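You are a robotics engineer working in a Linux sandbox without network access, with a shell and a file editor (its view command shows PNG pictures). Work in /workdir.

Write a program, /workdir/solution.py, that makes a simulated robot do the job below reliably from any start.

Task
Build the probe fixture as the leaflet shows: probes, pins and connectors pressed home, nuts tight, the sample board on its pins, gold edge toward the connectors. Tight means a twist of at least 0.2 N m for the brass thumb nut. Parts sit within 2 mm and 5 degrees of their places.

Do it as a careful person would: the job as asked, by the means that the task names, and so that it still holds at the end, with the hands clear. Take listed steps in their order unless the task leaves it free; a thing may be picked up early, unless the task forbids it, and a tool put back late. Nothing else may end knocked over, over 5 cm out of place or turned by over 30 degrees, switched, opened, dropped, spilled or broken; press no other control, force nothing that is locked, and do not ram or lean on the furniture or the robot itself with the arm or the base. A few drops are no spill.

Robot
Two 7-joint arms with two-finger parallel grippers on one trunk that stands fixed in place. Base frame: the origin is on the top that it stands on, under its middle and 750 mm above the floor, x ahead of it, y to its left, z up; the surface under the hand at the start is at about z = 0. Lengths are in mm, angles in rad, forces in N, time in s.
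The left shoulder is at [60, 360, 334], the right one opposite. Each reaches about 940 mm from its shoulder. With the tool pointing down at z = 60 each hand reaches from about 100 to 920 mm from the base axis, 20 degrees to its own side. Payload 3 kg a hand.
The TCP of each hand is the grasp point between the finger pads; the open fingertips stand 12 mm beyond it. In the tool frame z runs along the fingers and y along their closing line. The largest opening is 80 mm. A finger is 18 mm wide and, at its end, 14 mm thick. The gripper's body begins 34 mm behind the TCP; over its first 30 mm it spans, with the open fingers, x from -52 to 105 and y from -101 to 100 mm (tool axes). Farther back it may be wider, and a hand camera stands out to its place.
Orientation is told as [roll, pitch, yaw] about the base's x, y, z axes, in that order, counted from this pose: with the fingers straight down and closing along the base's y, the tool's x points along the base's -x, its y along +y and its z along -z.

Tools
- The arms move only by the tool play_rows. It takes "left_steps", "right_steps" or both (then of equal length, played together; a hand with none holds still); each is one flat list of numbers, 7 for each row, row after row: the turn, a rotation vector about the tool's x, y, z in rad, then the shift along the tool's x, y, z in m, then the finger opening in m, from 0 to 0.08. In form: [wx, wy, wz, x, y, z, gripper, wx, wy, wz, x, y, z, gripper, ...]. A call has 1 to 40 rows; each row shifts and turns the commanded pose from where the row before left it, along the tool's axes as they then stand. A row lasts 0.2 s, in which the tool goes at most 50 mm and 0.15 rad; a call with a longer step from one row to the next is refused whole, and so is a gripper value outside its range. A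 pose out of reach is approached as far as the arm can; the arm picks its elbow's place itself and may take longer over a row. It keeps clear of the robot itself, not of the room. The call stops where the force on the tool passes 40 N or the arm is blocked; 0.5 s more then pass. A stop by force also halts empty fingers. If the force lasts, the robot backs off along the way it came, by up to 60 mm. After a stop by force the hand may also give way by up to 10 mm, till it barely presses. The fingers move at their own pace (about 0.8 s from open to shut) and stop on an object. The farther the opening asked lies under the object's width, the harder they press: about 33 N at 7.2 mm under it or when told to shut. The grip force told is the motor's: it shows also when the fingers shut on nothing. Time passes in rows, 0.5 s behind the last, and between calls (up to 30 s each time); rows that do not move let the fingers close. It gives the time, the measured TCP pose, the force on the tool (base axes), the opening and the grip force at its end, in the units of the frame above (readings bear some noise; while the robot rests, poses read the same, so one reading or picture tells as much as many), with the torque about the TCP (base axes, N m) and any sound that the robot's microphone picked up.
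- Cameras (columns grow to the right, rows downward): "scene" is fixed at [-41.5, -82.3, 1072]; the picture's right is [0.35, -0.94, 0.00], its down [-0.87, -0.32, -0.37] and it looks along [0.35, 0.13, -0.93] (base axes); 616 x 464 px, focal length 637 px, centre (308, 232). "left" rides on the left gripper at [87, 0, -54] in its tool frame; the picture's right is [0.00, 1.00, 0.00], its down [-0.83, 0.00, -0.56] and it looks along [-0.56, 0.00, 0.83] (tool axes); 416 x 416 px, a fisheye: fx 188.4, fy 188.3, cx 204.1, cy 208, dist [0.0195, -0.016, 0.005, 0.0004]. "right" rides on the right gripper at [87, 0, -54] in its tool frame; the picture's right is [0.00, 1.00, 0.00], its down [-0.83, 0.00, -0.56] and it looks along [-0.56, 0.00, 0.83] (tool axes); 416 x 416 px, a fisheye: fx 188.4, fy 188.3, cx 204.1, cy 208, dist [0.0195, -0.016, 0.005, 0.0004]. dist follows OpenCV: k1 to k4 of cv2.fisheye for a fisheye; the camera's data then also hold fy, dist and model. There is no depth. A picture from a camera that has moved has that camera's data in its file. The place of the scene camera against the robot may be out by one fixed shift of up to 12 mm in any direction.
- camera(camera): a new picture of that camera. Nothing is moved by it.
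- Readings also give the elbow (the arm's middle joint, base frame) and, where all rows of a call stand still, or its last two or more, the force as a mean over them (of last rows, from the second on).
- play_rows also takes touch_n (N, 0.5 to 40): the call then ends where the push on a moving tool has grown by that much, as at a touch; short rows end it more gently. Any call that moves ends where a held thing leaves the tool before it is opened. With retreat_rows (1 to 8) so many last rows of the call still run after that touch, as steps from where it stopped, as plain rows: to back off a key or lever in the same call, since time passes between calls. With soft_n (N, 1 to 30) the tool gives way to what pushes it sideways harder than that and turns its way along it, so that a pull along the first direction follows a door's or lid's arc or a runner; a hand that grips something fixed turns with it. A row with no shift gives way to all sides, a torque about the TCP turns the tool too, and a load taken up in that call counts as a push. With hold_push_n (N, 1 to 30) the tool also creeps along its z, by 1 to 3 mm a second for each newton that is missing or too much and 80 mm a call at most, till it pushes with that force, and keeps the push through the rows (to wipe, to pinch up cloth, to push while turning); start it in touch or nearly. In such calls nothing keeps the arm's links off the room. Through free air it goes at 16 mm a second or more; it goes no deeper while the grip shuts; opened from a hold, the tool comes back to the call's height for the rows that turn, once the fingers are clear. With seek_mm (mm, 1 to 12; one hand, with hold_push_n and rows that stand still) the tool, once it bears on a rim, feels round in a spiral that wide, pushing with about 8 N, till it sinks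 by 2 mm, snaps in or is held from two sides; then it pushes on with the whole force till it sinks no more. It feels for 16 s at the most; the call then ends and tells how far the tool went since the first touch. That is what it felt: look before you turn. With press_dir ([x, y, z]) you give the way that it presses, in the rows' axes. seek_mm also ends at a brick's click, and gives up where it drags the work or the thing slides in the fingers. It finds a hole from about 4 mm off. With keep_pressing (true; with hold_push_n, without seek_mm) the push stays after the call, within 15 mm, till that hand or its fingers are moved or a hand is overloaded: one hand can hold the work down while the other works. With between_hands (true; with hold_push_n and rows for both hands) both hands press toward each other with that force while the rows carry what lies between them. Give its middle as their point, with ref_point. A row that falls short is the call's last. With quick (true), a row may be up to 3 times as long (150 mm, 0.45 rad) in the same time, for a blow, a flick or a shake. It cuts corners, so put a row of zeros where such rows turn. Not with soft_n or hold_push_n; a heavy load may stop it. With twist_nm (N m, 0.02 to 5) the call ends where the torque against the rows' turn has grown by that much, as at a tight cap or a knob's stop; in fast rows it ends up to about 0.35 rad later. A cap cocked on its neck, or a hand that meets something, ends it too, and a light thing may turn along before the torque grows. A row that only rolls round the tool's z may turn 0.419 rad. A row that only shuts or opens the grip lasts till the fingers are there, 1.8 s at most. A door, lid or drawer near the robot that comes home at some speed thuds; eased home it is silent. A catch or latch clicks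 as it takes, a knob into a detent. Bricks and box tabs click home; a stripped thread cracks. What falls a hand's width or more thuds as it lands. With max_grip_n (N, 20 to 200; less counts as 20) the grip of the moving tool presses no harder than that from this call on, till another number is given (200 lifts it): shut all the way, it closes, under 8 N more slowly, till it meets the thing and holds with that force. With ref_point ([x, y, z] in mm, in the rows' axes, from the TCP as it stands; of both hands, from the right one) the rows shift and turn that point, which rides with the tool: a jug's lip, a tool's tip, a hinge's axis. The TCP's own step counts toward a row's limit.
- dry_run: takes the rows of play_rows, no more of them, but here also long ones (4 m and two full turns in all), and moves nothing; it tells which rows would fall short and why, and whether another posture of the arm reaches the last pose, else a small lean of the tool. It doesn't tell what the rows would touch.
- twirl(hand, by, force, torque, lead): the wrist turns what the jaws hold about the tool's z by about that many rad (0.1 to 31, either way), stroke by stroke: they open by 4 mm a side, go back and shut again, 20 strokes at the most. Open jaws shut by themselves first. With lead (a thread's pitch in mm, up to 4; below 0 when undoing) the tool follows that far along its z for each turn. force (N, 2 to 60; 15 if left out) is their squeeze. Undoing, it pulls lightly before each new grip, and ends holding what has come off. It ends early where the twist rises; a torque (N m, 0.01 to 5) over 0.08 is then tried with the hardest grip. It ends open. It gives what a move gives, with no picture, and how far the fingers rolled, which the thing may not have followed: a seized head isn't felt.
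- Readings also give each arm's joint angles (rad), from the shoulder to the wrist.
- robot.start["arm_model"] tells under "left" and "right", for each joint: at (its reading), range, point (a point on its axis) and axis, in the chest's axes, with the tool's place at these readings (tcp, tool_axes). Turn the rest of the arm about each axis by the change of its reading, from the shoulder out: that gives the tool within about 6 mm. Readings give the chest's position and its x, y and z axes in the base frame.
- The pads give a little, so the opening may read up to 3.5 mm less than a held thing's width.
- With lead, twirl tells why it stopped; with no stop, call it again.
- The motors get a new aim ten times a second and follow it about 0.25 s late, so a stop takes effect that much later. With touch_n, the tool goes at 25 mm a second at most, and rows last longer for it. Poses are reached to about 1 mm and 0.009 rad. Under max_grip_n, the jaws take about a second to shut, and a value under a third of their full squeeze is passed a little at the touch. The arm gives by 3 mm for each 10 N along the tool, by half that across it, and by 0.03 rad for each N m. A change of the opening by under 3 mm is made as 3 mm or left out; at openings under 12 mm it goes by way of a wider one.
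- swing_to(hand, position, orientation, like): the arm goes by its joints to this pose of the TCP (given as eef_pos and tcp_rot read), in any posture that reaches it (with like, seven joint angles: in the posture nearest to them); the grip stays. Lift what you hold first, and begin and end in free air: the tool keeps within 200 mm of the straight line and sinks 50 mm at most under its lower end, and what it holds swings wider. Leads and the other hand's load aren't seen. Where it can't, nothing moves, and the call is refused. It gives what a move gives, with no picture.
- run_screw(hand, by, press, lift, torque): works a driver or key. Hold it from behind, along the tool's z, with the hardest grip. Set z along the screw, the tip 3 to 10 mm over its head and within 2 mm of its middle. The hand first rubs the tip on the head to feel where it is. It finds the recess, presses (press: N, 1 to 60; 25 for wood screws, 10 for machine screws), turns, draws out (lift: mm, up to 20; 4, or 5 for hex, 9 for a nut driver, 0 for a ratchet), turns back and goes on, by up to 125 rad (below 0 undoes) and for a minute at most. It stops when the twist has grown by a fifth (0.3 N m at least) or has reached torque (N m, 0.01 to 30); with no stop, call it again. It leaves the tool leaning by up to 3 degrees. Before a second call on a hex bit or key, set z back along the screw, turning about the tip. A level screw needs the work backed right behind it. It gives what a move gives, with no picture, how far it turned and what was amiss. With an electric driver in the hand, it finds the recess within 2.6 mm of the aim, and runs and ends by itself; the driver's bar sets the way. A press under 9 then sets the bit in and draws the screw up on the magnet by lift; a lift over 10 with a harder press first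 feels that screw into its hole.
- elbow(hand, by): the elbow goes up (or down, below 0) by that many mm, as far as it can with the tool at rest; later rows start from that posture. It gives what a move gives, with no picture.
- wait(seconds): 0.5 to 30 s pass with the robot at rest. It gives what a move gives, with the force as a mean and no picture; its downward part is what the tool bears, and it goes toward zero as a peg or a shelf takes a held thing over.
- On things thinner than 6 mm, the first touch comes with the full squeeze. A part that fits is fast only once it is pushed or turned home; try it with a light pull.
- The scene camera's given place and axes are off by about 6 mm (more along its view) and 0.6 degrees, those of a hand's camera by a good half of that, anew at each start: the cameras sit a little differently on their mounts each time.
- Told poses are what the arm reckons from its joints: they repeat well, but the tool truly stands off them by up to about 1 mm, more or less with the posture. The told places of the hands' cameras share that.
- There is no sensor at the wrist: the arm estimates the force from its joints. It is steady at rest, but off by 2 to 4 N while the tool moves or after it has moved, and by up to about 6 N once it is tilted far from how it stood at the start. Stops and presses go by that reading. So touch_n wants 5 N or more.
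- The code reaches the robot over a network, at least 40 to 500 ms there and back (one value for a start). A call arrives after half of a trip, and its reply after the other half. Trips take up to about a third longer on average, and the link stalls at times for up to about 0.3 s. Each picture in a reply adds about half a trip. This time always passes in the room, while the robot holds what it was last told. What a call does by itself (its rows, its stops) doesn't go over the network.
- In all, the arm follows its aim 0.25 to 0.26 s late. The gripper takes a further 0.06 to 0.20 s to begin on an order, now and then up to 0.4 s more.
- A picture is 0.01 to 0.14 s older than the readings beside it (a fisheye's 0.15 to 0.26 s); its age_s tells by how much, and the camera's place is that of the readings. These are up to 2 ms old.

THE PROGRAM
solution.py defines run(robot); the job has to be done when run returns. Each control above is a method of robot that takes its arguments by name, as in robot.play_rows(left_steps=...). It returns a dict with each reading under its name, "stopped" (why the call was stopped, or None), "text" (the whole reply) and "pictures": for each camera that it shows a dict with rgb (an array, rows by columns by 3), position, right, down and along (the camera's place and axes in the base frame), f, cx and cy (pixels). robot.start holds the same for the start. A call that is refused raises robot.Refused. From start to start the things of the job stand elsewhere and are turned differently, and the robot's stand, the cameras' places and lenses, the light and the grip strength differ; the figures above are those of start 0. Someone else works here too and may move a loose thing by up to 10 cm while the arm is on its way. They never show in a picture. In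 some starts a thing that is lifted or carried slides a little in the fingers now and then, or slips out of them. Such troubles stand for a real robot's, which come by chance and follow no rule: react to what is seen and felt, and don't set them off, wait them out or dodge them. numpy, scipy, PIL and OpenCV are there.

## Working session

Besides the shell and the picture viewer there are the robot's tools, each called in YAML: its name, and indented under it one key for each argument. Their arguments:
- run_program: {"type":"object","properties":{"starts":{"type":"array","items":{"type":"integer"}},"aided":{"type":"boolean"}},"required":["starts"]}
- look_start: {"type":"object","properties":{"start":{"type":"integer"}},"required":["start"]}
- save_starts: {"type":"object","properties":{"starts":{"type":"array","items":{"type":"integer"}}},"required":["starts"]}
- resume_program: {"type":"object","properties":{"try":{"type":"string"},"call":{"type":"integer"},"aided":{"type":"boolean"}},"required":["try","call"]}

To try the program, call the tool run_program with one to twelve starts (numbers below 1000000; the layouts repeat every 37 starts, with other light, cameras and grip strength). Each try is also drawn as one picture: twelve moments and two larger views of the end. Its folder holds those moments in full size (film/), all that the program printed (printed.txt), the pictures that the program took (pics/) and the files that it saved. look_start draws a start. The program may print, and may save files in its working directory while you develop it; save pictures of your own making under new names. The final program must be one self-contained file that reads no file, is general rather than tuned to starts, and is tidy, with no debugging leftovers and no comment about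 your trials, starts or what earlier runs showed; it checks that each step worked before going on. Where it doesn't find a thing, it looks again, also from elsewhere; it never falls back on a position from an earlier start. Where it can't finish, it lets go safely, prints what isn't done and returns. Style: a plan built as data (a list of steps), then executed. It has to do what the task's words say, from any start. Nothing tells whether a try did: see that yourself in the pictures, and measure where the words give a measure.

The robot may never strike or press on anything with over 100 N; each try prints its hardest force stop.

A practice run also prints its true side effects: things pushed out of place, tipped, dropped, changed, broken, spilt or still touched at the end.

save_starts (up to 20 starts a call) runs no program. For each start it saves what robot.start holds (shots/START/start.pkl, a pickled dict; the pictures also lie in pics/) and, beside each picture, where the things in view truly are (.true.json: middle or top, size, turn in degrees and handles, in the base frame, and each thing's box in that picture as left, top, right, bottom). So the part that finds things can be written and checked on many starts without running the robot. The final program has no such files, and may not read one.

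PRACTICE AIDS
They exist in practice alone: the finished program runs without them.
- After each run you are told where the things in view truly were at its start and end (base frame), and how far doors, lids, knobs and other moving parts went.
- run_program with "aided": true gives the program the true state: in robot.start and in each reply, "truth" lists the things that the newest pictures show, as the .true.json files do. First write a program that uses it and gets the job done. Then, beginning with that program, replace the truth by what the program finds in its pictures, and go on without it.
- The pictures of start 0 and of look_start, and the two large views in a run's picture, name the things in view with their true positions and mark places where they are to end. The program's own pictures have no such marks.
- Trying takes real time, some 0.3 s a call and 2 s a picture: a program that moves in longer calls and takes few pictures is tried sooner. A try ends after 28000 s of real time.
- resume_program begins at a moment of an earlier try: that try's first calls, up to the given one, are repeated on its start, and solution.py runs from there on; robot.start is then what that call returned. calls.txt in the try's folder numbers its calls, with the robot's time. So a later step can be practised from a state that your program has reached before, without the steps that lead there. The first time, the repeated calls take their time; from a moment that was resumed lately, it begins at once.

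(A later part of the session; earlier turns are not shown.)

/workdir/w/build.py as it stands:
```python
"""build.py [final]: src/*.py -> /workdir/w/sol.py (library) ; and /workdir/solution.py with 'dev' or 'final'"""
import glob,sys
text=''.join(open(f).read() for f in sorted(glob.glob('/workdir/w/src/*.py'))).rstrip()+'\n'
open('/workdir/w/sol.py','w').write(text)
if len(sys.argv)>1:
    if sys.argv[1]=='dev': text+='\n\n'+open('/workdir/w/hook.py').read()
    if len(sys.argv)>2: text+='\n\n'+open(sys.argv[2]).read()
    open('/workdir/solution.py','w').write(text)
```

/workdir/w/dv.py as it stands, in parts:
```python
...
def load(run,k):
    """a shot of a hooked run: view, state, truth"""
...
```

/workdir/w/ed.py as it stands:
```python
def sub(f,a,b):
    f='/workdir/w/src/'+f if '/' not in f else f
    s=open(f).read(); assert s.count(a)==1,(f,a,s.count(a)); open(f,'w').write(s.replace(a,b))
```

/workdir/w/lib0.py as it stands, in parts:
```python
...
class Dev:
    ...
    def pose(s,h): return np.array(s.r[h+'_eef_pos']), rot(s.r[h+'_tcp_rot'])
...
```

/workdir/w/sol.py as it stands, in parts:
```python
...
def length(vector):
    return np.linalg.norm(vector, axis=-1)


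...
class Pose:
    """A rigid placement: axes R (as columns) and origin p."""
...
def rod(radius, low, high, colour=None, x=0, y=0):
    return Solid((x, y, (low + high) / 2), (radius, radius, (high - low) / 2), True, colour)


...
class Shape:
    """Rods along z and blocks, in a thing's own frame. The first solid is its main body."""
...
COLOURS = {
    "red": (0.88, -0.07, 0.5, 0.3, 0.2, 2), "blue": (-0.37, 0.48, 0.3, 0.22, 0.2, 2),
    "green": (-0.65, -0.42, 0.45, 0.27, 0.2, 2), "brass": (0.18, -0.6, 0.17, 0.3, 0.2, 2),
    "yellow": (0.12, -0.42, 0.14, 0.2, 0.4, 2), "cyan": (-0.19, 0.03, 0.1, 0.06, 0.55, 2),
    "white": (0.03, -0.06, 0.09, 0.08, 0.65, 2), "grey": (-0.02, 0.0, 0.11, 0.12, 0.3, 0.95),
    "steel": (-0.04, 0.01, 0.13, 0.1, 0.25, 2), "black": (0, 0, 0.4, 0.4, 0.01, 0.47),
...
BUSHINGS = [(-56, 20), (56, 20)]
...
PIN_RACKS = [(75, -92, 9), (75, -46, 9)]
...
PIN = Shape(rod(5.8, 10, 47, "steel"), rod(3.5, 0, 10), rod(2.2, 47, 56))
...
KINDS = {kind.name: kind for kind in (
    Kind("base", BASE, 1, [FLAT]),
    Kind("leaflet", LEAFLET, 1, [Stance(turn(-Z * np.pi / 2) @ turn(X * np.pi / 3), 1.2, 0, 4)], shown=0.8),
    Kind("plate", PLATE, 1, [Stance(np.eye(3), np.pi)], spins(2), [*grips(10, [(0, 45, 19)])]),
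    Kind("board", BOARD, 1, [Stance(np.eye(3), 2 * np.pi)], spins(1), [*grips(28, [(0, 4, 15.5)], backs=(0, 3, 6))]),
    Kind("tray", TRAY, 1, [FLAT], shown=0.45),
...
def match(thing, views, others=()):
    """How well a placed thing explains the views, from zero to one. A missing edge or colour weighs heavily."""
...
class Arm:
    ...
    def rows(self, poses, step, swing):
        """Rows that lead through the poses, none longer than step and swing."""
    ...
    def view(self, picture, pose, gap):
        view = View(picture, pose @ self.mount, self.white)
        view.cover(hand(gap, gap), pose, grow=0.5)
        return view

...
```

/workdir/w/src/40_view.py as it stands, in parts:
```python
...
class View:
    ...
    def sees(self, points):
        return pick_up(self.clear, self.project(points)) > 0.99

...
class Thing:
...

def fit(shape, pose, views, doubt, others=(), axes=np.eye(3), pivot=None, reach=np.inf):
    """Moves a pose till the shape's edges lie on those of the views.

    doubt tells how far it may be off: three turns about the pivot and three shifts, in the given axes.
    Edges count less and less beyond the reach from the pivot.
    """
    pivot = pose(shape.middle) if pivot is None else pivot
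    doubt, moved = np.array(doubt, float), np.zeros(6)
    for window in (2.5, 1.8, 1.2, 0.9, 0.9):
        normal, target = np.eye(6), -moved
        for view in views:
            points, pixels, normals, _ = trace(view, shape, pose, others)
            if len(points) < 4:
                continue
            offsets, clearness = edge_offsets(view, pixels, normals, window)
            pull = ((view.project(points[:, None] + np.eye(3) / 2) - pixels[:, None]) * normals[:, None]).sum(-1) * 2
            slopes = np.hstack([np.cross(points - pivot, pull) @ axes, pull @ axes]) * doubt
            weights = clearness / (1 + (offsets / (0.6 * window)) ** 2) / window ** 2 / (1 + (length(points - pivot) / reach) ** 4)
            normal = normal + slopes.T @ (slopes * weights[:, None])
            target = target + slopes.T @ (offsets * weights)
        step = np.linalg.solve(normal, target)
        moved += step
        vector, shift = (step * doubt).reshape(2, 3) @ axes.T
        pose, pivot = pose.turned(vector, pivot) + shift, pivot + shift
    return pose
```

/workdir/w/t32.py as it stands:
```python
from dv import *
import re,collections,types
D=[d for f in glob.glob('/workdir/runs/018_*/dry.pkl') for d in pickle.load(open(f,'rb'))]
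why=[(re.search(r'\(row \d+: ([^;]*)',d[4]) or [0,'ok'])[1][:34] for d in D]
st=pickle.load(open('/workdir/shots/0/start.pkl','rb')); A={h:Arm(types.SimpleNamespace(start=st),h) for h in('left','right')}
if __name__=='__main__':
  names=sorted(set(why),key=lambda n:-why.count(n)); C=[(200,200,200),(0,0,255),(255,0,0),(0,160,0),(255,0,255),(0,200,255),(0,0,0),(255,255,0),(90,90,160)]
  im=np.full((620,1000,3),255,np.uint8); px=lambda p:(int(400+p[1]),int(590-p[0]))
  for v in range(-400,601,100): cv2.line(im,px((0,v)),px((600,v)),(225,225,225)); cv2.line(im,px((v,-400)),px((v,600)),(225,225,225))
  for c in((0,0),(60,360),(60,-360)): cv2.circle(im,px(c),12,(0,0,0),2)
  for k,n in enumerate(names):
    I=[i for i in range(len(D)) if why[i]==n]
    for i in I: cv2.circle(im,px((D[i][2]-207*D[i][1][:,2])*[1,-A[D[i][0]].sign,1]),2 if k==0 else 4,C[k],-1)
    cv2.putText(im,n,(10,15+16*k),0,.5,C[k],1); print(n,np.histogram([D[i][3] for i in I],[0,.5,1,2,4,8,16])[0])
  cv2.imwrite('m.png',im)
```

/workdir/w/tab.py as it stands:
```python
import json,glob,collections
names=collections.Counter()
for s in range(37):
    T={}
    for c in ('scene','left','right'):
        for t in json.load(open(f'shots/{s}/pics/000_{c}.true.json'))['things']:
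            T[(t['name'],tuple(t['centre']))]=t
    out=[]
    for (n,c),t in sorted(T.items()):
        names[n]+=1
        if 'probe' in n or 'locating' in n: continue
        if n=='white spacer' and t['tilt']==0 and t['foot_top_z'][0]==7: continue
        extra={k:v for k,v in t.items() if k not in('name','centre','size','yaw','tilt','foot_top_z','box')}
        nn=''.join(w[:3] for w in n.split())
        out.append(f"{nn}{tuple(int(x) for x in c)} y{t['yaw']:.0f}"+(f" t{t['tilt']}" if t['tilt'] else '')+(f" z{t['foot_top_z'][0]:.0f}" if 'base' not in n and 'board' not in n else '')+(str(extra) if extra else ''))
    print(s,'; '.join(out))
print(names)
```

```bash
cd /workdir/w; cat lg.py; cat t24.py; cat t33.py; python3 tab.py 2>&1 | head -50
```

```text
"""lg.py run from_step [to_step] [-s]: compact log"""
import sys,re,glob
f=glob.glob(f'/workdir/runs/{sys.argv[1]}')[0]+'/log.txt'; short='-s' in sys.argv; A=[a for a in sys.argv[2:] if a!='-s']
a=int(A[0]); b=int(A[1]) if len(A)>1 else a; on=False
for l in open(f):
    m=re.match(r'== STEP (\d+)',l)
    if m: on=a<=int(m[1])<=b
    if not on: continue
    l=l.rstrip()
    if short and l.startswith('  #') and not any(k in l for k in('seek','dry','camera','limit')): continue
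    if short and 'check_base' in l: continue
    l=re.sub(r'STOP stopped in row \d+ \(\w+ hand\): the force on the tool changed.*?(?= the |$)','TOUCH',l)
    l=re.sub(r'STOP stopped in row \d+ \(\w+ hand\): ','STOP ',l); l=re.sub(r'the \w+ tool went since the first touch','went',l)
    l=re.sub(r"[{}']",'',l).replace('hold_push_n','push').replace('it sank and bears again, or is','sank').replace('-0.00','0').replace('0.00','0').replace('camera ','')
    l=re.sub(r' q3 \S+','',l) if '-q' not in sys.argv and 'swing' not in l else l
    print(l[:220])
from dv import *
import time,os,types
np.set_printoptions(precision=0,suppress=True,linewidth=200)
def fake():
    st=pickle.load(open('/workdir/shots/0/start.pkl','rb')); return types.SimpleNamespace(start=st)
def world(run):
    job=Job(fake()); f=f'/workdir/w/world_{run}.pkl'
    if os.path.exists(f):
        L,job.bulky=pickle.load(open(f,'rb'))
        for n,R,p,s in L: job.things.append(Thing(LEAFLET_STAND if n=='leaflet' else KINDS[n].shape,Pose(R,p),KINDS[n],None,s))
        return job
    t0=time.process_time()
    S=shots(run); M=calib(run); V=views_of(S,[0,1,2,3,4,5,10,11,12,13,14],M); job.look_closer=lambda t,v:t
    job.bulky=find_bulky(V,(90,620,-700,800)); job.locate([KINDS[n] for n in LARGE],V,TABLE,[17])
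    V+=views_of(S,[8,9],M); tray=job.known('tray')[0]
    job.locate([k for k in KINDS.values() if k.name not in LARGE],V,np.clip(around(tray.middle,260),(70,70,-700,-700),(540,540,700,700)),[5])
    print(run,f'{time.process_time()-t0:.0f}s',' '.join(f'{t.kind.name[:4]}{t.score*100:.0f}' for t in job.things),'missing',[k.name for k in KINDS.values() if job.missing(k)])
    pickle.dump(([(t.kind.name,t.pose.R,t.pose.p,t.score) for t in job.things],job.bulky),open(f,'wb')); return job
def hd(h):
    tool=h.pose@h.grip.pose; tilt,yaw,tw=h.arm.bearing(tool)
    return f"{h.arm.side[0]} c{h.cost:.1f} g{h.grip.cost:.1f} w{h.grip.width} t{np.degrees(length(tilt)):.0f} z{tool.p[2]:.0f}"
if __name__=='__main__':
  for run in [f'013_start{a}' for a in sys.argv[1:]]:
    job=world(run); out=[]; t00=time.process_time()
    for step in PLAN:
        if step.skill is not Job.mount: continue
        t0=time.process_time(); seat=job.base.pose@step.seat
        way=job.choose([t for t in job.known(step.part) if not t.seat],seat)
        dt=time.process_time()-t0
        if not way.thing: print('  ',step.part,'NONE'); continue
        out.append(f'{way.pick.arm.side[0]}{way.cost:.0f}')
        if way.cost>6 or way.tool or dt>4: print('  ',step.part,f'{way.cost:.1f} {dt:.1f}s',descr(way.thing.shape,way.thing.pose),'|',hd(way.pick),'|',hd(way.place) if way.place else 'RELAY','|',(np.degrees(way.pick.arm.bearing(way.tool)[0]),np.degrees([way.pick.arm.bearing(way.tool)[1]])) if way.tool else '')
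        way.thing.seat=step.seat; job.move_base(job.base.pose)
    print(run,' '.join(out),f'{time.process_time()-t00:.0f}s',flush=True)
from t32 import *
from scipy.optimize import minimize
np.set_printoptions(precision=0,suppress=True,linewidth=200)
K=[i for i in range(len(D)) if not why[i].startswith('joint')]; y=np.array([why[i]!='ok' for i in K])
PTS=np.array([(0,100,-70),(0,-100,-70),(105,0,-70),(0,0,-207)])
def feats(d):
    a=A[d[0]]; T=Pose(d[1],d[2]); P=T(PTS)
    w=P[3]; inward=a.shoulder+[0,0,300]-w; inward-=T.R[:,2]*(inward@T.R[:,2]); P=np.vstack([P,w+88*unit(inward)])
    return P[:,:2]*[1,-a.sign]
F=np.array([feats(D[i]) for i in K])
def margin(x):
    out=[]
    for c,r in (((x[0],360),x[1:4]),((x[4],0),x[5:8]),((x[0],-360),x[8:11])):
        out.append((length(F-np.array(c))-np.array(r)[[0,0,1,2,2]]))
    return np.array(out)
def loss(x):
    m=margin(x).min((0,2)); return np.logaddexp(0,np.where(y,m,-m)/12).sum()
x=np.array([60,130,130,200,-50,130,130,150,130,130,130.])
for _ in range(4): x=minimize(loss,x,method='Powell').x
print(x,loss(x)); m=margin(x).min((0,2)); B=[-300,-40,-20,-10,0,10,20,30,40,60,80,900]
print(B); print(np.histogram(m[y],B)[0]); print(np.histogram(m[~y],B)[0])
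for i in np.argsort(-np.where(y,m,-1e3))[:8]: print(round(m[i]),why[K[i]],D[K[i]][2],D[K[i]][0],np.degrees(np.arccos(-D[K[i]][1][2,2])).round(),F[i].ravel(),D[K[i]][4][25:60])
Traceback (most recent call last):
  File "/workdir/w/tab.py", line 6, in <module>
    for t in json.load(open(f'shots/{s}/pics/000_{c}.true.json'))['things']:
                       ~~~~^^^^^^^^^^^^^^^^^^^^^^^^^^^^^^^^^^^^^
FileNotFoundError: [Errno 2] No such file or directory: 'shots/0/pics/000_scene.true.json'
```

```bash
cd /workdir; ls; python3 w/tab.py 2>&1 | head -50
```

```text
pics
runs
shots
solution.py
start0
w
0 fixbas(316, 130, 40) y-172; gresamboa(332, 311, 28) y6; grecon(423, -89, 25) y-92 z11; guipla(403, 441, 25) y-176 t9 z0
1 fixbas(315, 165, 40) y-90; gresamboa(294, 349, 28) y-3; grecon(427, -40, 25) y-90 z11; guipla(212, 491, 24) y11 t8 z0
2 fixbas(315, 165, 40) y-90; gresamboa(298, 360, 28) y3; grecon(405, 5, 14) y-109 t90 z7; guipla(252, 497, 27) y171 z17
3 fixbas(308, 106, 40) y158; gresamboa(287, 301, 28) y8; grecon(392, -114, 21) y85 z7; guipla(227, 432, 27) y-1 z17; whispa(468, -115, 8) y90 t90 z0
4 fixbas(264, 196, 40) y178; gresamboa(319, 351, 28) y-3; grecon(427, -40, 25) y-90 z11; guipla(300, 492, 27) y-13 z17
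5 fixbas(250, 174, 40) y162; gresamboa(287, 377, 28) y7; grecon(427, -46, 25) y-95 z11; guipla(272, 487, 27) y7 z17
6 fixbas(300, 184, 40) y171; gresamboa(335, 404, 28) y0; grecon(427, 10, 25) y-90 z11; guipla(417, 543, 25) y-20 t8 z0; whispa(396, -155, 8) y3 t90 z-3
7 fixbas(280, 182, 40) y-162; gresamboa(311, 366, 28) y3; grecon(427, -40, 25) y-90 z11; guipla(385, 480, 25) y-168 t8 z0
8 fixbas(315, 215, 40) y-90; gresamboa(332, 408, 28) y-2; grecon(427, 10, 25) y-90 z11; guipla(409, 570, 25) y-3 t17 z0
9 fixbas(315, 115, 40) y-90; gresamboa(336, 301, 28) y2; grecon(369, -174, 14) y102 t90 z7; guipla(404, 434, 26) y159 t9 z0; whispa(387, -244, 8) y-177 t90 z0
10 fixbas(282, 215, 40) y19; gresamboa(280, 433, 28) y5; grecon(402, -69, 14) y68 t90 z7; guipla(271, 544, 27) y5 z17
11 fixbas(276, 165, 40) y-100; gresamboa(324, 374, 28) y-4; grecon(427, -40, 25) y-90 z11; guipla(332, 485, 27) y-4 z17
12 fixbas(361, 107, 40) y99; gresamboa(264, 312, 28) y-9; grecon(427, -90, 25) y-90 z11; guipla(231, 423, 26) y167 t5 z7; whispa(439, -259, 8) y4 t90 z0
13 fixbas(234, 163, 40) y76; gresamboa(327, 379, 28) y-4; grecon(427, -40, 25) y-90 z11; guipla(271, 492, 27) y-3 z17; whispa(260, -209, 8) y4 t90 z0
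14 fixbas(315, 165, 40) y-90; gresamboa(315, 367, 28) y15; grecon(431, -38, 25) y-89 z11; guipla(249, 492, 27) y-162 z17
15 fixbas(315, 115, 40) y-90; gresamboa(322, 318, 28) y7; grecon(427, -90, 25) y-90 z11; guipla(235, 476, 24) y-178 t16 z0
16 fixbas(271, 163, 40) y161; gresamboa(320, 383, 28) y-1; grecon(427, -40, 25) y-90 z11; guipla(323, 494, 27) y-1 z17; whispa(192, -151, 8) y-97 t90 z-3
17 fixbas(235, 163, 40) y83; gresamboa(327, 360, 28) y4; grecon(402, -82, 21) y35 z7; guipla(319, 471, 27) y4 z17; whispa(130, -160, 15) y-65 z0; whispa(459, -206, 8) y26 t90 z0
18 fixbas(248, 64, 40) y-165; gresamboa(325, 249, 28) y0; grecon(387, -131, 21) y143 z7; guipla(333, 394, 27) y-13 z17; whispa(442, -309, 8) y24 t90 z-3
19 fixbas(315, 215, 40) y-90; gresamboa(318, 399, 28) y-7; grecon(401, -4, 25) y1 z11; guipla(278, 559, 26) y175 t5 z7; whispa(414, -155, 8) y-2 t90 z0
20 fixbas(315, 165, 40) y-90; gresamboa(278, 381, 28) y11; grecon(458, -16, 9) y-92 t100 z0; guipla(275, 518, 27) y-2 z17; whispa(470, -93, 8) y-89 t90 z0
21 fixbas(221, 30, 40) y174; gresamboa(283, 249, 28) y4; grecon(443, -93, 21) y57 z7; guipla(335, 373, 26) y-169 t5 z7
22 fixbas(343, 177, 40) y-174; gresamboa(331, 352, 28) y-2; grecon(330, -165, 21) y-27 z7; guipla(276, 493, 26) y169 t5 z7
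23 fixbas(233, 69, 40) y157; gresamboa(331, 269, 28) y1; grecon(427, -140, 25) y-90 z11; guipla(391, 397, 27) y0 z17; whispa(192, -277, 8) y93 t90 z-3
24 fixbas(223, 61, 40) y-14; gresamboa(304, 281, 28) y-1; grecon(427, -140, 25) y-90 z11; guipla(305, 392, 27) y-1 z17
25 fixbas(264, 140, 40) y175; gresamboa(327, 379, 28) y-5; grecon(427, -40, 25) y-90 z11; guipla(241, 512, 23) y-177 t7 z0; whispa(374, -207, 8) y177 t90 z-3
26 fixbas(260, -151, 40) y16; gresamboa(295, 63, 28) y-6; grecon(419, -290, 21) y-96 z7; guipla(234, 178, 26) y-180 t9 z0
27 fixbas(324, 184, 40) y-11; gresamboa(316, 387, 28) y-5; grecon(458, -77, 12) y-165 t93 z0; guipla(325, 497, 27) y-5 z17
28 fixbas(313, 149, 40) y1; gresamboa(295, 354, 28) y-7; grecon(364, -50, 21) y11 z7; guipla(406, 483, 24) y0 t8 z0
29 fixbas(289, 146, 40) y-168; gresamboa(344, 384, 28) y8; grecon(427, -40, 25) y-90 z11; guipla(273, 492, 26) y15 t5 z7
30 fixbas(224, 168, 40) y145; gresamboa(281, 399, 28) y-2; grecon(461, -17, 11) y110 t102 z0; guipla(285, 510, 27) y-2 z17; whispa(192, -193, 8) y92 t90 z-3
31 fixbas(315, 165, 40) y-90; gresamboa(261, 370, 28) y-9; grecon(427, -40, 25) y-90 z11; guipla(279, 479, 27) y-9 z17
32 fixbas(254, 166, 40) y-150; gresamboa(335, 354, 28) y0; grecon(427, -40, 25) y-90 z11; guipla(406, 491, 26) y-20 t9 z0; whispa(193, -185, 8) y-88 t90 z-3
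33 fixbas(315, 215, 40) y-90; gresamboa(295, 412, 28) y7; grecon(427, 10, 25) y-90 z11; guipla(282, 523, 27) y7 z17
34 fixbas(270, 196, 40) y-175; gresamboa(290, 372, 28) y-8; grecon(427, -40, 25) y-90 z11; guipla(306, 482, 27) y-8 z17
35 fixbas(278, 150, 40) y-96; gresamboa(261, 356, 28) y-7; grecon(427, -40, 25) y-90 z11; guipla(283, 489, 27) y12 z17; whispa(377, -209, 8) y-179 t90 z-3
36 fixbas(236, 162, 40) y-154; gresamboa(283, 373, 28) y4; grecon(427, -40, 25) y-90 z11; guipla(275, 483, 27) y4 z17
Counter({'white spacer': 148, 'blue probe': 111, 'red probe': 111, 'locating pin': 74, 'fixture base': 37, 'green sample board': 37, 'grey connector': 37, 'guide plate': 37})
```

```bash
cd /workdir; python3 w/lg.py 017_start0 6 8 | head -150
```

```text
== STEP 6 put the blue probe at (0, 37) after call 161 at 306s
WAY 2.6 blue probe (238.8,-103.4,32.1) t0.0 y-92.8 | l c0.0 g0.8 w11 t0 z39 play13 | l c1.8 g0.8 w11 t0 z66 play7
  #163 312s l 13r  (238.6,-103.5,93.8) (0,0,-1.88) F (-1,0,-1) Mz0.07 o23.8 g0 q7 -0.49
  #164 312s left shot 42
   grasp: blue probe 0.54 (238.2,-102.9,32.0) t0.1 y-107.7 TRUE (239,-103,32) t0 y-92
  #165 314s l 2r  (238.0,-102.6,72.0) (0,0,-1.89) F (-1,1,-2) Mz0.04 o23.8 g0 q7 -0.46
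  #166 316s l 5r touch_n: 6 (238.0,-103.1,38.7) (0,0,-1.89) F (-0,-0,-1) Mz0.05 o23.8 g0 q7 -0.41
  #167 317s l 1r  (238.1,-103.1,38.7) (0,0,-1.88) F (0,-0,-1) Mz0.08 o9.5 g32 q7 -0.40
  #168 319s l 4r  (238.2,-102.8,69.2) (0,0,-1.88) F (1,-0,-1) Mz0.01 o9.5 g33 q7 -0.45
  #170 323s l 15r  (320.7,93.1,160.1) (0,0.01,-3.00) F (-1,-0,-1) Mz-0.04 o9.5 g33 q7 -2.26
  #171 323s left shot 43
HOLD True (320.7,93.2,154.5) t0.3 y-171.7 TRUE (320,93,154) t0 y-156 tcp in part (-0.0,0.1,28.2) lean (0.0,-0.0) best 0.40
   check_base: base 0.70 (315.9,130.1,39.2) t0.0 y-172.0 TRUE (316,130,40) t0 y-172
  #172 325s l 4r  (321.1,93.0,82.7) (0,0,-3.01) F (2,-1,-1) Mz-0.08 o9.5 g33 q7 -2.13
  #173 325s left shot 44
HOLD True (321.1,93.1,77.0) t0.2 y-172.2 TRUE (321,94,76) t0 y-157 tcp in part (-0.0,0.1,28.3) lean (-0.0,-0.0) best 0.34
   check_base: base 0.63 (315.6,129.5,39.2) t0.0 y-171.9 TRUE (316,130,40) t0 y-172
  #174 327s l 2r  (320.9,93.3,77.9) (0,0,-3.01) F (1,-0,-1) Mz-0.02 o9.5 g33 q7 -2.11
  #175 329s l 5r touch_n: 6 (321.5,92.9,72.9) (0,-0.01,-3.00) F (0,-0,1) Mz-0.03 o9.5 g34 q7 -2.12 TOUCH
  #176 332s l 5r push: 18, seek_mm: 3 (321.5,92.9,65.4) (0,0,-3.00) F (0,0,1) Mz0 o9.5 g33 q7 -2.08 STOP sank went: [0.0, 0.1, -7.1] heard: snap
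  #177 334s l 1r  (321.4,92.9,65.3) (0,0,-3.00) F (-1,0,1) Mz-0.01 o17.3 g0 q7 -2.08
  #178 335s l 4r  (320.8,92.9,115.3) (0,0,-3.00) F (0,-2,-1) Mz-0.02 o17.3 g0 q7 -2.23
  #179 335s left shot 45
   check_base: base 0.64 (315.6,129.7,39.2) t0.0 y-171.9 TRUE (316,130,40) t0 y-172
   check_seat: blue probe 0.46 (320.7,93.3,59.0) t0.1 y-171.9 TRUE (321,93,59) t0 y-156
   check_seat: blue probe 0.35 (320.8,93.3,61.2) t0.1 y-171.9 TRUE (321,93,59) t0 y-156
   check_seat: blue probe 0.15 (320.7,93.3,65.5) t0.1 y-171.9 TRUE (321,93,59) t0 y-156
== STEP 7 put the pin at (-56, 20) after call 179 at 335s
WAY 0.4 pin (236.0,-203.8,36.9) t0.0 y-88.6 | l c0.1 g0.0 w12 t0 z45 play13 | l c0.3 g0.0 w12 t0 z72 play7
  #181 340s l 14r  (235.6,-204.2,99.6) (0,0,-2.33) F (1,-0,-1) Mz0 o24.5 g0 q7 -0.84
  #182 340s left shot 46
   grasp: pin 0.39 (235.2,-203.7,36.9) t0.1 y-133.4 TRUE (235,-203,38) t0 y-92
  #183 342s l 2r  (234.5,-203.5,77.9) (0,0,-2.33) F (-0,-0,-1) Mz-0.07 o24.5 g0 q7 -0.81
  #184 344s l 5r touch_n: 6 (235.5,-203.5,44.4) (0,0,-2.33) F (-0,-0,-0) Mz-0.05 o24.5 g0 q7 -0.80
  #185 345s l 1r  (235.5,-203.4,44.5) (0,0,-2.33) F (-0,-0,-1) Mz-0.06 o11.2 g33 q7 -0.80
  #186 347s l 4r  (235.3,-203.6,74.3) (0,0,-2.33) F (0,-0,-1) Mz0.01 o11.2 g32 q7 -0.82
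  #188 351s l 14r  (374.1,118.1,159.8) (0,0,-3.00) F (1,-1,-1) Mz0.03 o11.2 g32 q7 -2.40
  #189 351s left shot 47
HOLD True (374.1,118.1,152.5) t0.2 y-171.8 TRUE (374,118,153) t0 y-130 tcp in part (-0.0,-0.0,35.3) lean (0.0,0.0) best 0.31
   check_base: base 0.62 (316.1,129.8,39.3) t0.0 y-171.9 TRUE (316,130,40) t0 y-172
  #190 353s l 4r  (374.2,117.3,90.0) (0,0,-3.00) F (1,1,-0) Mz0.02 o11.2 g33 q7 -2.27
  #191 353s left shot 48
HOLD True (374.2,117.3,82.7) t0.2 y-172.1 TRUE (374,118,83) t0 y-130 tcp in part (-0.0,-0.0,35.3) lean (0.0,-0.0) best 0.22
   check_base: base 0.62 (316.1,129.5,39.4) t0.0 y-171.9 TRUE (316,130,40) t0 y-172
  #192 355s l 2r  (375.0,118.0,83.9) (0,0,-3.00) F (0,-1,0) Mz-0.04 o11.2 g34 q7 -2.26
  #193 357s l 5r touch_n: 6 (374.6,117.6,76.8) (0,0,-3.00) F (-0,-1,-1) Mz0 o11.2 g33 q7 -2.24 TOUCH
  #194 365s l 5r push: 26, seek_mm: 3 (374.8,118.3,71.0) (0.03,-0.01,-3.00) F (-2,-0,1) Mz0.11 o11.2 g33 q7 -2.27 STOP sank went: [-0.1, 0.7, -5.7] heard: snap
  #195 366s l 1r  (374.9,118.3,71.0) (0.03,-0.01,-3.00) F (-1,-0,1) Mz0.09 o18.0 g0 q7 -2.27
  #196 368s l 4r  (374.4,118.3,120.7) (0.03,-0.01,-3.00) F (-2,-1,-2) Mz-0.06 o18.0 g0 q7 -2.41
  #197 368s left shot 49
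   check_base: base 0.60 (316.1,129.6,39.2) t0.0 y-172.0 TRUE (316,130,40) t0 y-172
   check_seat: pin 0.09 (374.2,118.4,63.3) t0.2 y-172.0 TRUE (374,119,65) t1 y-127
   check_seat: pin 0.11 (374.3,118.3,66.2) t0.1 y-172.0 TRUE (374,119,65) t1 y-127
   check_seat: pin 0.09 (374.3,118.3,69.7) t0.1 y-172.0 TRUE (374,119,65) t1 y-127
  #199 373s l 16r  (374.8,107.7,154.0) (0,0,-1.57) F (1,-1,-0) Mz0.14 o79.9 g0 q7 -0.97
  #200 373s left shot 50
   check_base: base 0.57 (315.7,129.4,39.5) t0.0 y-171.8 TRUE (316,130,40) t0 y-172
   check_seat: pin 0.12 (374.0,118.3,63.1) t0.4 y-171.8 TRUE (374,119,65) t1 y-127
   check_seat: pin 0.14 (374.0,118.2,66.2) t0.2 y-171.8 TRUE (374,119,65) t1 y-127
   check_seat: pin 0.13 (373.9,118.2,69.8) t0.2 y-171.8 TRUE (374,119,65) t1 y-127
  #202 378s l 17r  (384.3,117.7,154.8) (0,-0.01,0) F (-1,-2,-1) Mz0.09 o79.9 g0 q7 0.56
  #203 378s left shot 51
   check_base: base 0.66 (315.6,129.3,39.4) t0.0 y-171.9 TRUE (316,130,40) t0 y-172
   check_seat: pin 0.13 (374.0,118.4,63.1) t0.2 y-171.9 TRUE (374,119,65) t1 y-127
   check_seat: pin 0.14 (374.0,118.2,66.3) t0.3 y-171.9 TRUE (374,119,65) t1 y-127
   check_seat: pin 0.14 (373.9,118.2,69.2) t0.2 y-171.9 TRUE (374,119,65) t1 y-127
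  #204 380s l 1r  (384.5,117.8,159.8) (0,-0.01,0) F (-1,-2,-1) Mz-0.02 o79.9 g0 q7 0.55
  #205 382s l swing_to hand: left, position: [384.33042086304647, 117.67100940934478, 159.94], orientation: [010207317982058402, 02549705911935485, 006012474318300459], like: [0.6420811443486603, -0.12, 0.0, 2.71, 0.134,
  #207 385s l 8r  (414.1,117.2,145.7) (0,0.35,-0.01) F (0,-0,-1) Mz-0.04 o79.9 g0 q7 0.38
  #208 385s left shot 52
MISHAP the pin doesnt sit on its seat
DO hunt
  #210 389s l 12r  (408.8,96.9,101.0) (0,0.35,-0.52) F (0,-0,-0) Mz-0.02 o79.9 g0 q7 0.09
  #211 389s left shot 53
  #213 396s l 25r  (365.5,112.4,110.1) (0,0,-2.62) F (-1,1,0) Mz0.04 o79.9 g0 q7 -1.93
  #214 396s left shot 54
  #216 403s l 9r  (451.2,112.3,110.2) (0,0,-2.62) F (-0,0,-1) Mz0.02 o79.9 g0 q7 -2.03
  #217 403s left shot 55
  #219 408s l 15r  (373.5,197.2,110.1) (0,0,-1.57) F (-1,0,-1) Mz0.04 o79.9 g0 q7 -1.10
  #220 408s left shot 56
  #222 413s l 15r  (292.9,112.5,110.3) (0,0,-0.52) F (-0,1,0) Mz0.08 o79.9 g0 q7 0.19
  #223 413s left shot 57
  #225 417s l 11r  (384.8,27.3,110.4) (0,0,0) F (0,0,-1) Mz-0.05 o79.9 g0 q7 0.94
  #226 417s left shot 58
DO look_closer
  #228 443s l 12r  (354.8,275.7,131.9) (0,0.35,0) F (-0,-0,-1) Mz0.11 o79.9 g0 q7 0.13
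  #229 443s left shot 59
  #230 447s l 14r  (380.2,600.4,340.5) (0,0,0) F (0,-2,-0) Mz0 o79.9 g0 q7 -0.52
  #232 454s r 27r  (328.4,276.0,98.1) (0,0,0.01) F (1,1,2) Mz-0.10 o79.6 g0 q7 1.50
  #233 454s right shot 60
  #234 461s cpu5 r 2r  (328.8,275.5,161.9) (0,0,0.01) F (2,1,0) Mz-0.24 o79.6 g0 q7 1.46
  #235 463s r swing_to hand: right, position: [330.0165432254023, 275.6151716440394, 160.57], orientation: [01532496001143421, 02038125810876368, 025514943602669834], like: [1.16897220830229, 0.738, 0.0, 1.611, -0.525, 0
  #237 468s r 21r  (454.8,126.7,110.7) (0,0,2.10) F (1,0,2) Mz-0.20 o79.6 g0 q7 -0.88
  #238 468s right shot 61
  #239 474s r 24r  (380.0,-599.8,340.1) (0,0,0) F (1,-0,0) Mz-0.12 o79.6 g0 q7 -0.68
  #241 479s l 18r  (459.9,298.0,110.3) (0,0,-1.57) F (-1,1,-0) Mz0.05 o79.9 g0 q7 -1.44
  #242 479s left shot 62
  #244 484s l 17r  (298.9,287.8,101.4) (0,0.35,-0.52) F (-1,0,-0) Mz0.04 o79.9 g0 q7 -0.13
  #245 484s left shot 63
  #247 489s l 13r  (173.9,81.9,101.5) (0,0.35,-1.05) F (-1,-2,-2) Mz-0.12 o79.9 g0 q7 0.04
  #248 489s left shot 64
  #250 493s l 14r  (272.4,-77.8,110.0) (0,0,-0.52) F (-0,0,-1) Mz0.02 o79.9 g0 q7 0.78
  #251 493s left shot 65
  #253 497s l 12r  (470.2,-72.8,110.3) (0,0,0) F (-0,-0,-0) Mz0.01 o79.9 g0 q7 0.95
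  #254 497s left shot 66
NOTE pin 0.44 (73.3,238.4,58.9) t45.1 y-55.1 TRUE (374,119,65) t1 y-127
WAY 0.4 pin (281.8,-205.2,37.4) t0.0 y-88.9 | l c0.1 g0.0 w12 t0 z45 play13 | l c0.3 g0.0 w12 t0 z72 play7
  #256 523s l 26r  (281.6,-204.9,101.0) (0,0,-2.60) F (0,0,-2) Mz0.11 o24.5 g0 q7 -1.01
  #257 523s left shot 67
   grasp: pin 0.50 (281.0,-204.7,37.3) t0.3 y-149.1 TRUE (281,-205,38) t0 y-92
  #258 525s l 2r  (280.4,-204.1,78.3) (0,0,-2.60) F (-0,2,-1) Mz-0.08 o24.5 g0 q7 -0.99
  #259 527s l 5r touch_n: 6 (280.7,-204.4,45.3) (0,0,-2.60) F (-1,1,-0) Mz0 o24.5 g0 q7 -0.95
  #260 529s l 1r  (281.0,-204.4,45.3) (-0.01,0,-2.60) F (-1,0,0) Mz-0.02 o11.2 g33 q7 -0.95
  #261 530s l 4r  (281.2,-204.4,75.1) (-0.01,0,-2.60) F (-0,-0,-1) Mz-0.02 o11.2 g33 q7 -0.98
  #262 532s l 2r  (280.9,-204.0,159.6) (-0.01,0,-2.60) F (0,0,-1) Mz-0.04 o11.2 g33 q7 -1.06
  #263 533s l swing_to hand: left, position: [280.99676457754464, -204.34688021296964, 159.88], orientation: [05014716162744515, 014049090277110654, -2.599783878408198], like: [1.1976747914722052, 0.553, 0.0, 1.976, -0.5
  #265 537s l 13r  (374.0,117.6,159.7) (0,0,-3.00) F (-1,-0,-2) Mz0.03 o11.2 g33 q7 -2.37
  #266 537s left shot 68
HOLD True (374.0,117.6,151.4) t0.3 y-171.9 TRUE (374,118,152) t0 y-115 tcp in part (-0.0,-0.0,36.3) lean (-0.0,-0.0) best 0.29
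   check_base: base 0.58 (316.4,129.9,39.3) t0.0 y-172.0 TRUE (316,130,40) t0 y-172
  #267 539s l 4r  (379.2,115.1,120.0) (0,0.01,-3.00) F (-0,1,3) Mz-0.01 o11.2 g33 q7 -2.33 STOP the force on the tool passed i
MISHAP the left arm didnt get there: stopped in row 4 (left hand): the force on the tool passed its limit at 41 N (the readings are from after the stop); the commanded pose is now the measured one
  #269 546s l 28r  (375.6,117.3,159.4) (0,0,0.14) F (1,-0,-1) Mz0.02 o11.2 g33 q7 0.71
  #270 546s left shot 69
HOLD False (375.6,117.3,151.1) t0.2 y7.8 TRUE (376,118,162) t11 y53 tcp in part (-0.0,-0.0,36.3) lean (-0.0,-0.0) best 0.13
   check_base: base 0.66 (315.7,129.1,39.3) t0.0 y-171.9 TRUE (316,130,40) t0 y-172
  #271 548s l 4r  (377.6,116.0,99.4) (-0.01,-0.01,0.14) F (1,3,22) Mz0.05 o11.2 g33 q7 0.90
  #272 548s left shot 70
HOLD False (377.7,116.0,91.1) t0.8 y8.0 TRUE (378,116,102) t11 y53 tcp in part (-0.0,-0.0,36.3) lean (-0.0,-0.0) best 0.15
   check_base: base 0.61 (316.1,129.3,39.3) t0.0 y-171.9 TRUE (316,130,40) t0 y-172
DO set_down
  #274 555s l 23r  (141.2,-11.3,59.2) (0,0,-1.95) F (1,-0,-0) Mz-0.04 o11.2 g33 q7 -0.28
  #275 558s l 10r touch_n: 6 (141.4,-11.5,33.0) (0,0,-1.95) F (-1,1,-2) Mz-0.03 o11.2 g33 q7 -0.16
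  #276 559s l 1r  (141.3,-11.5,32.9) (0,0,-1.96) F (-1,1,-1) Mz-0.03 o18.0 g0 q7 -0.17
  #277 560s l 4r  (141.3,-11.6,82.8) (0,0,-1.96) F (-2,1,-1) Mz0.01 o18.0 g0 q7 -0.42
MISHAP the pin didnt go home
DO hunt
  #279 563s l 9r  (136.3,-20.6,109.4) (0,0,-2.09) F (-0,0,-0) Mz0.09 o79.6 g0 q7 -0.69
  #280 563s left shot 71
  #281 565s l 2r  (136.0,-20.0,159.9) (0,-0.01,-2.09) F (1,1,-2) Mz-0.06 o79.6 g0 q7 -0.90
  #282 567s l swing_to hand: left, position: [136.18427510059283, -20.32959816158706, 159.97], orientation: [015297695178464465, 023401480874316594, -2.094195320599689], like: [1.373202782839436, -0.183, 0.0, 2.758, 0.24
  #284 572s l 18r  (132.8,-6.3,110.1) (0,0,2.62) F (-2,1,0) Mz0.07 o79.6 g0 q7 -2.29
  #285 572s left shot 72
DO look_closer
  #287 583s l 30r  (158.5,5.9,99.2) (0,0,-0.52) F (0,-0,-0) Mz0 o79.6 g0 q7 0.80
  #288 583s left shot 73
  #290 587s l 11r  (155.0,2.3,99.2) (0,0,-1.05) F (-1,-0,-0) Mz0.03 o79.6 g0 q7 0.28
  #291 587s left shot 74
NOTE pin 0.28 (149.4,10.8,7.7) t85.8 y67.3 TRUE (150,12,6) t90 y-21
WAY 1.9 pin (73.3,238.4,58.9) t45.1 y-55.1 | r c1.6 g0.0 w12 t45 z65 play13 | r c0.3 g0.0 w12 t0 z72 play7Traceback (most recent call last):
  File "/workdir/w/lg.py", line 16, in <module>
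    print(l[:220])
    ~~~~~^^^^^^^^^
BrokenPipeError: [Errno 32] Broken pipe
```

```bash
cd /workdir/w; cat > e.py <<'EOF'
from ed import sub
# fit: no reach
sub('40_view.py', ", pivot=None, reach=np.inf):", ", pivot=None):")
sub('40_view.py', "    Edges count less and less beyond the reach from the pivot.\n", "")
sub('40_view.py', " / window ** 2 / (1 + (length(points - pivot) / reach) ** 4)", " / window ** 2")
EOF
python3 e.py; python3 build.py; cat > t34.py <<'EOF'
from dv import *
import re
variants={'old':((-0.04,0.01,0.13,0.1,0.25,2),PIN),
 'new':((-0.1,0.02,0.24,0.15,0.12,2),Shape(rod(5.9,10,47,'steel'),rod(3.5,0.5,10),rod(2.2,47,55))),
 'mid':((-0.08,0.02,0.19,0.12,0.15,2),Shape(rod(5.9,10,47,'steel'),rod(3.5,0.5,10),rod(2.2,47,55)))}
K=KINDS['pin']
for run in ('016_start0','017_start0','017_start1','017_start9','017_start24','017_start26'):
    n=len(glob.glob(f'/workdir/runs/{run}/shots/*.pkl')); rows={}
    for k in range(11,min(n,75)):
        s=load(run,k); pins=[np.array(t['centre'],float) for t in s.truth or [] if t['name']=='locating pin' and t['tilt']<4]
        base=[t for t in s.things if t.kind.name=='base']; tray=[t for t in s.things if t.kind.name=='tray']
        if not base or not tray: continue
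        places=[('seat',base[0].pose@Pose(p=(x,y,36))) for x,y in BUSHINGS]+[('rack',tray[0].pose@Pose(p=p)) for p in PIN_RACKS]
        for what,po in places:
            c=po((0,0,29))
            if length(c-s.view.eye.p)>200 or not s.view.sees(c): continue
            if s.held is not None and length(s.held.middle-c)<40: continue
            there=any(length(p-c)<4 for p in pins); sc=[]
            others=[t for t in s.things if t.score>0 and not (t.kind.name=='pin' and length(t.middle-c)<12)]
            for name,(col,sh) in variants.items():
                sol.COLOURS['steel']=col; s.view.maps.clear()
                t=Thing(sh,fit(sh,po,[s.view],[.01,.01,0,.7,.7,.7],others),K); sc.append(match(t,[s.view],others))
            rows.setdefault((what,there),[]).append(sc)
    for key in sorted(rows): a=np.array(rows[key]); print(run,key,len(a),' | '.join(' '.join(f'{v:.2f}' for v in np.percentile(a[:,i],[0,25,50,75,100])) for i in range(3)))
EOF
OMP_NUM_THREADS=1 python3 t34.py
```

```text
016_start0 ('rack', True) 5 0.37 0.40 0.40 0.44 0.52 | 0.40 0.41 0.43 0.53 0.54 | 0.40 0.41 0.43 0.52 0.54
016_start0 ('seat', False) 24 0.02 0.04 0.05 0.06 0.20 | 0.04 0.12 0.14 0.18 0.41 | 0.04 0.11 0.13 0.17 0.39
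017_start0 ('rack', False) 1 0.07 0.07 0.07 0.07 0.07 | 0.12 0.12 0.12 0.12 0.12 | 0.11 0.11 0.11 0.11 0.11
017_start0 ('rack', True) 11 0.34 0.39 0.47 0.49 0.68 | 0.33 0.39 0.47 0.52 0.68 | 0.32 0.38 0.47 0.51 0.68
017_start0 ('seat', False) 35 0.03 0.05 0.07 0.08 0.21 | 0.06 0.11 0.13 0.16 0.41 | 0.05 0.10 0.12 0.16 0.38
017_start0 ('seat', True) 12 0.09 0.12 0.15 0.18 0.41 | 0.27 0.38 0.45 0.48 0.50 | 0.24 0.33 0.39 0.42 0.47
017_start1 ('rack', False) 1 0.04 0.04 0.04 0.04 0.04 | 0.07 0.07 0.07 0.07 0.07 | 0.07 0.07 0.07 0.07 0.07
017_start1 ('rack', True) 13 0.36 0.41 0.45 0.50 0.66 | 0.35 0.44 0.46 0.54 0.67 | 0.35 0.44 0.46 0.54 0.67
017_start1 ('seat', False) 39 0.02 0.04 0.05 0.08 0.43 | 0.03 0.09 0.12 0.16 0.40 | 0.03 0.08 0.11 0.15 0.40
017_start9 ('rack', False) 2 0.05 0.06 0.08 0.09 0.11 | 0.06 0.08 0.10 0.12 0.14 | 0.05 0.08 0.10 0.12 0.14
017_start9 ('rack', True) 9 0.37 0.39 0.43 0.47 0.63 | 0.36 0.41 0.45 0.48 0.73 | 0.36 0.41 0.45 0.48 0.71
017_start9 ('seat', False) 40 0.03 0.04 0.06 0.08 0.53 | 0.05 0.08 0.10 0.17 0.52 | 0.04 0.08 0.10 0.17 0.52
017_start24 ('rack', False) 1 0.03 0.03 0.03 0.03 0.03 | 0.05 0.05 0.05 0.05 0.05 | 0.04 0.04 0.04 0.04 0.04
017_start24 ('rack', True) 20 0.29 0.38 0.45 0.49 0.68 | 0.30 0.37 0.49 0.52 0.70 | 0.30 0.37 0.48 0.52 0.68
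017_start24 ('seat', False) 29 0.02 0.04 0.05 0.08 0.17 | 0.03 0.08 0.11 0.16 0.25 | 0.03 0.08 0.10 0.16 0.24
017_start24 ('seat', True) 19 0.09 0.12 0.18 0.22 0.50 | 0.26 0.41 0.49 0.52 0.60 | 0.26 0.38 0.40 0.46 0.52
017_start26 ('rack', True) 6 0.30 0.42 0.46 0.51 0.52 | 0.34 0.48 0.52 0.53 0.59 | 0.32 0.47 0.51 0.53 0.58
017_start26 ('seat', False) 15 0.03 0.03 0.04 0.05 0.10 | 0.06 0.07 0.08 0.11 0.18 | 0.06 0.07 0.08 0.10 0.17
```

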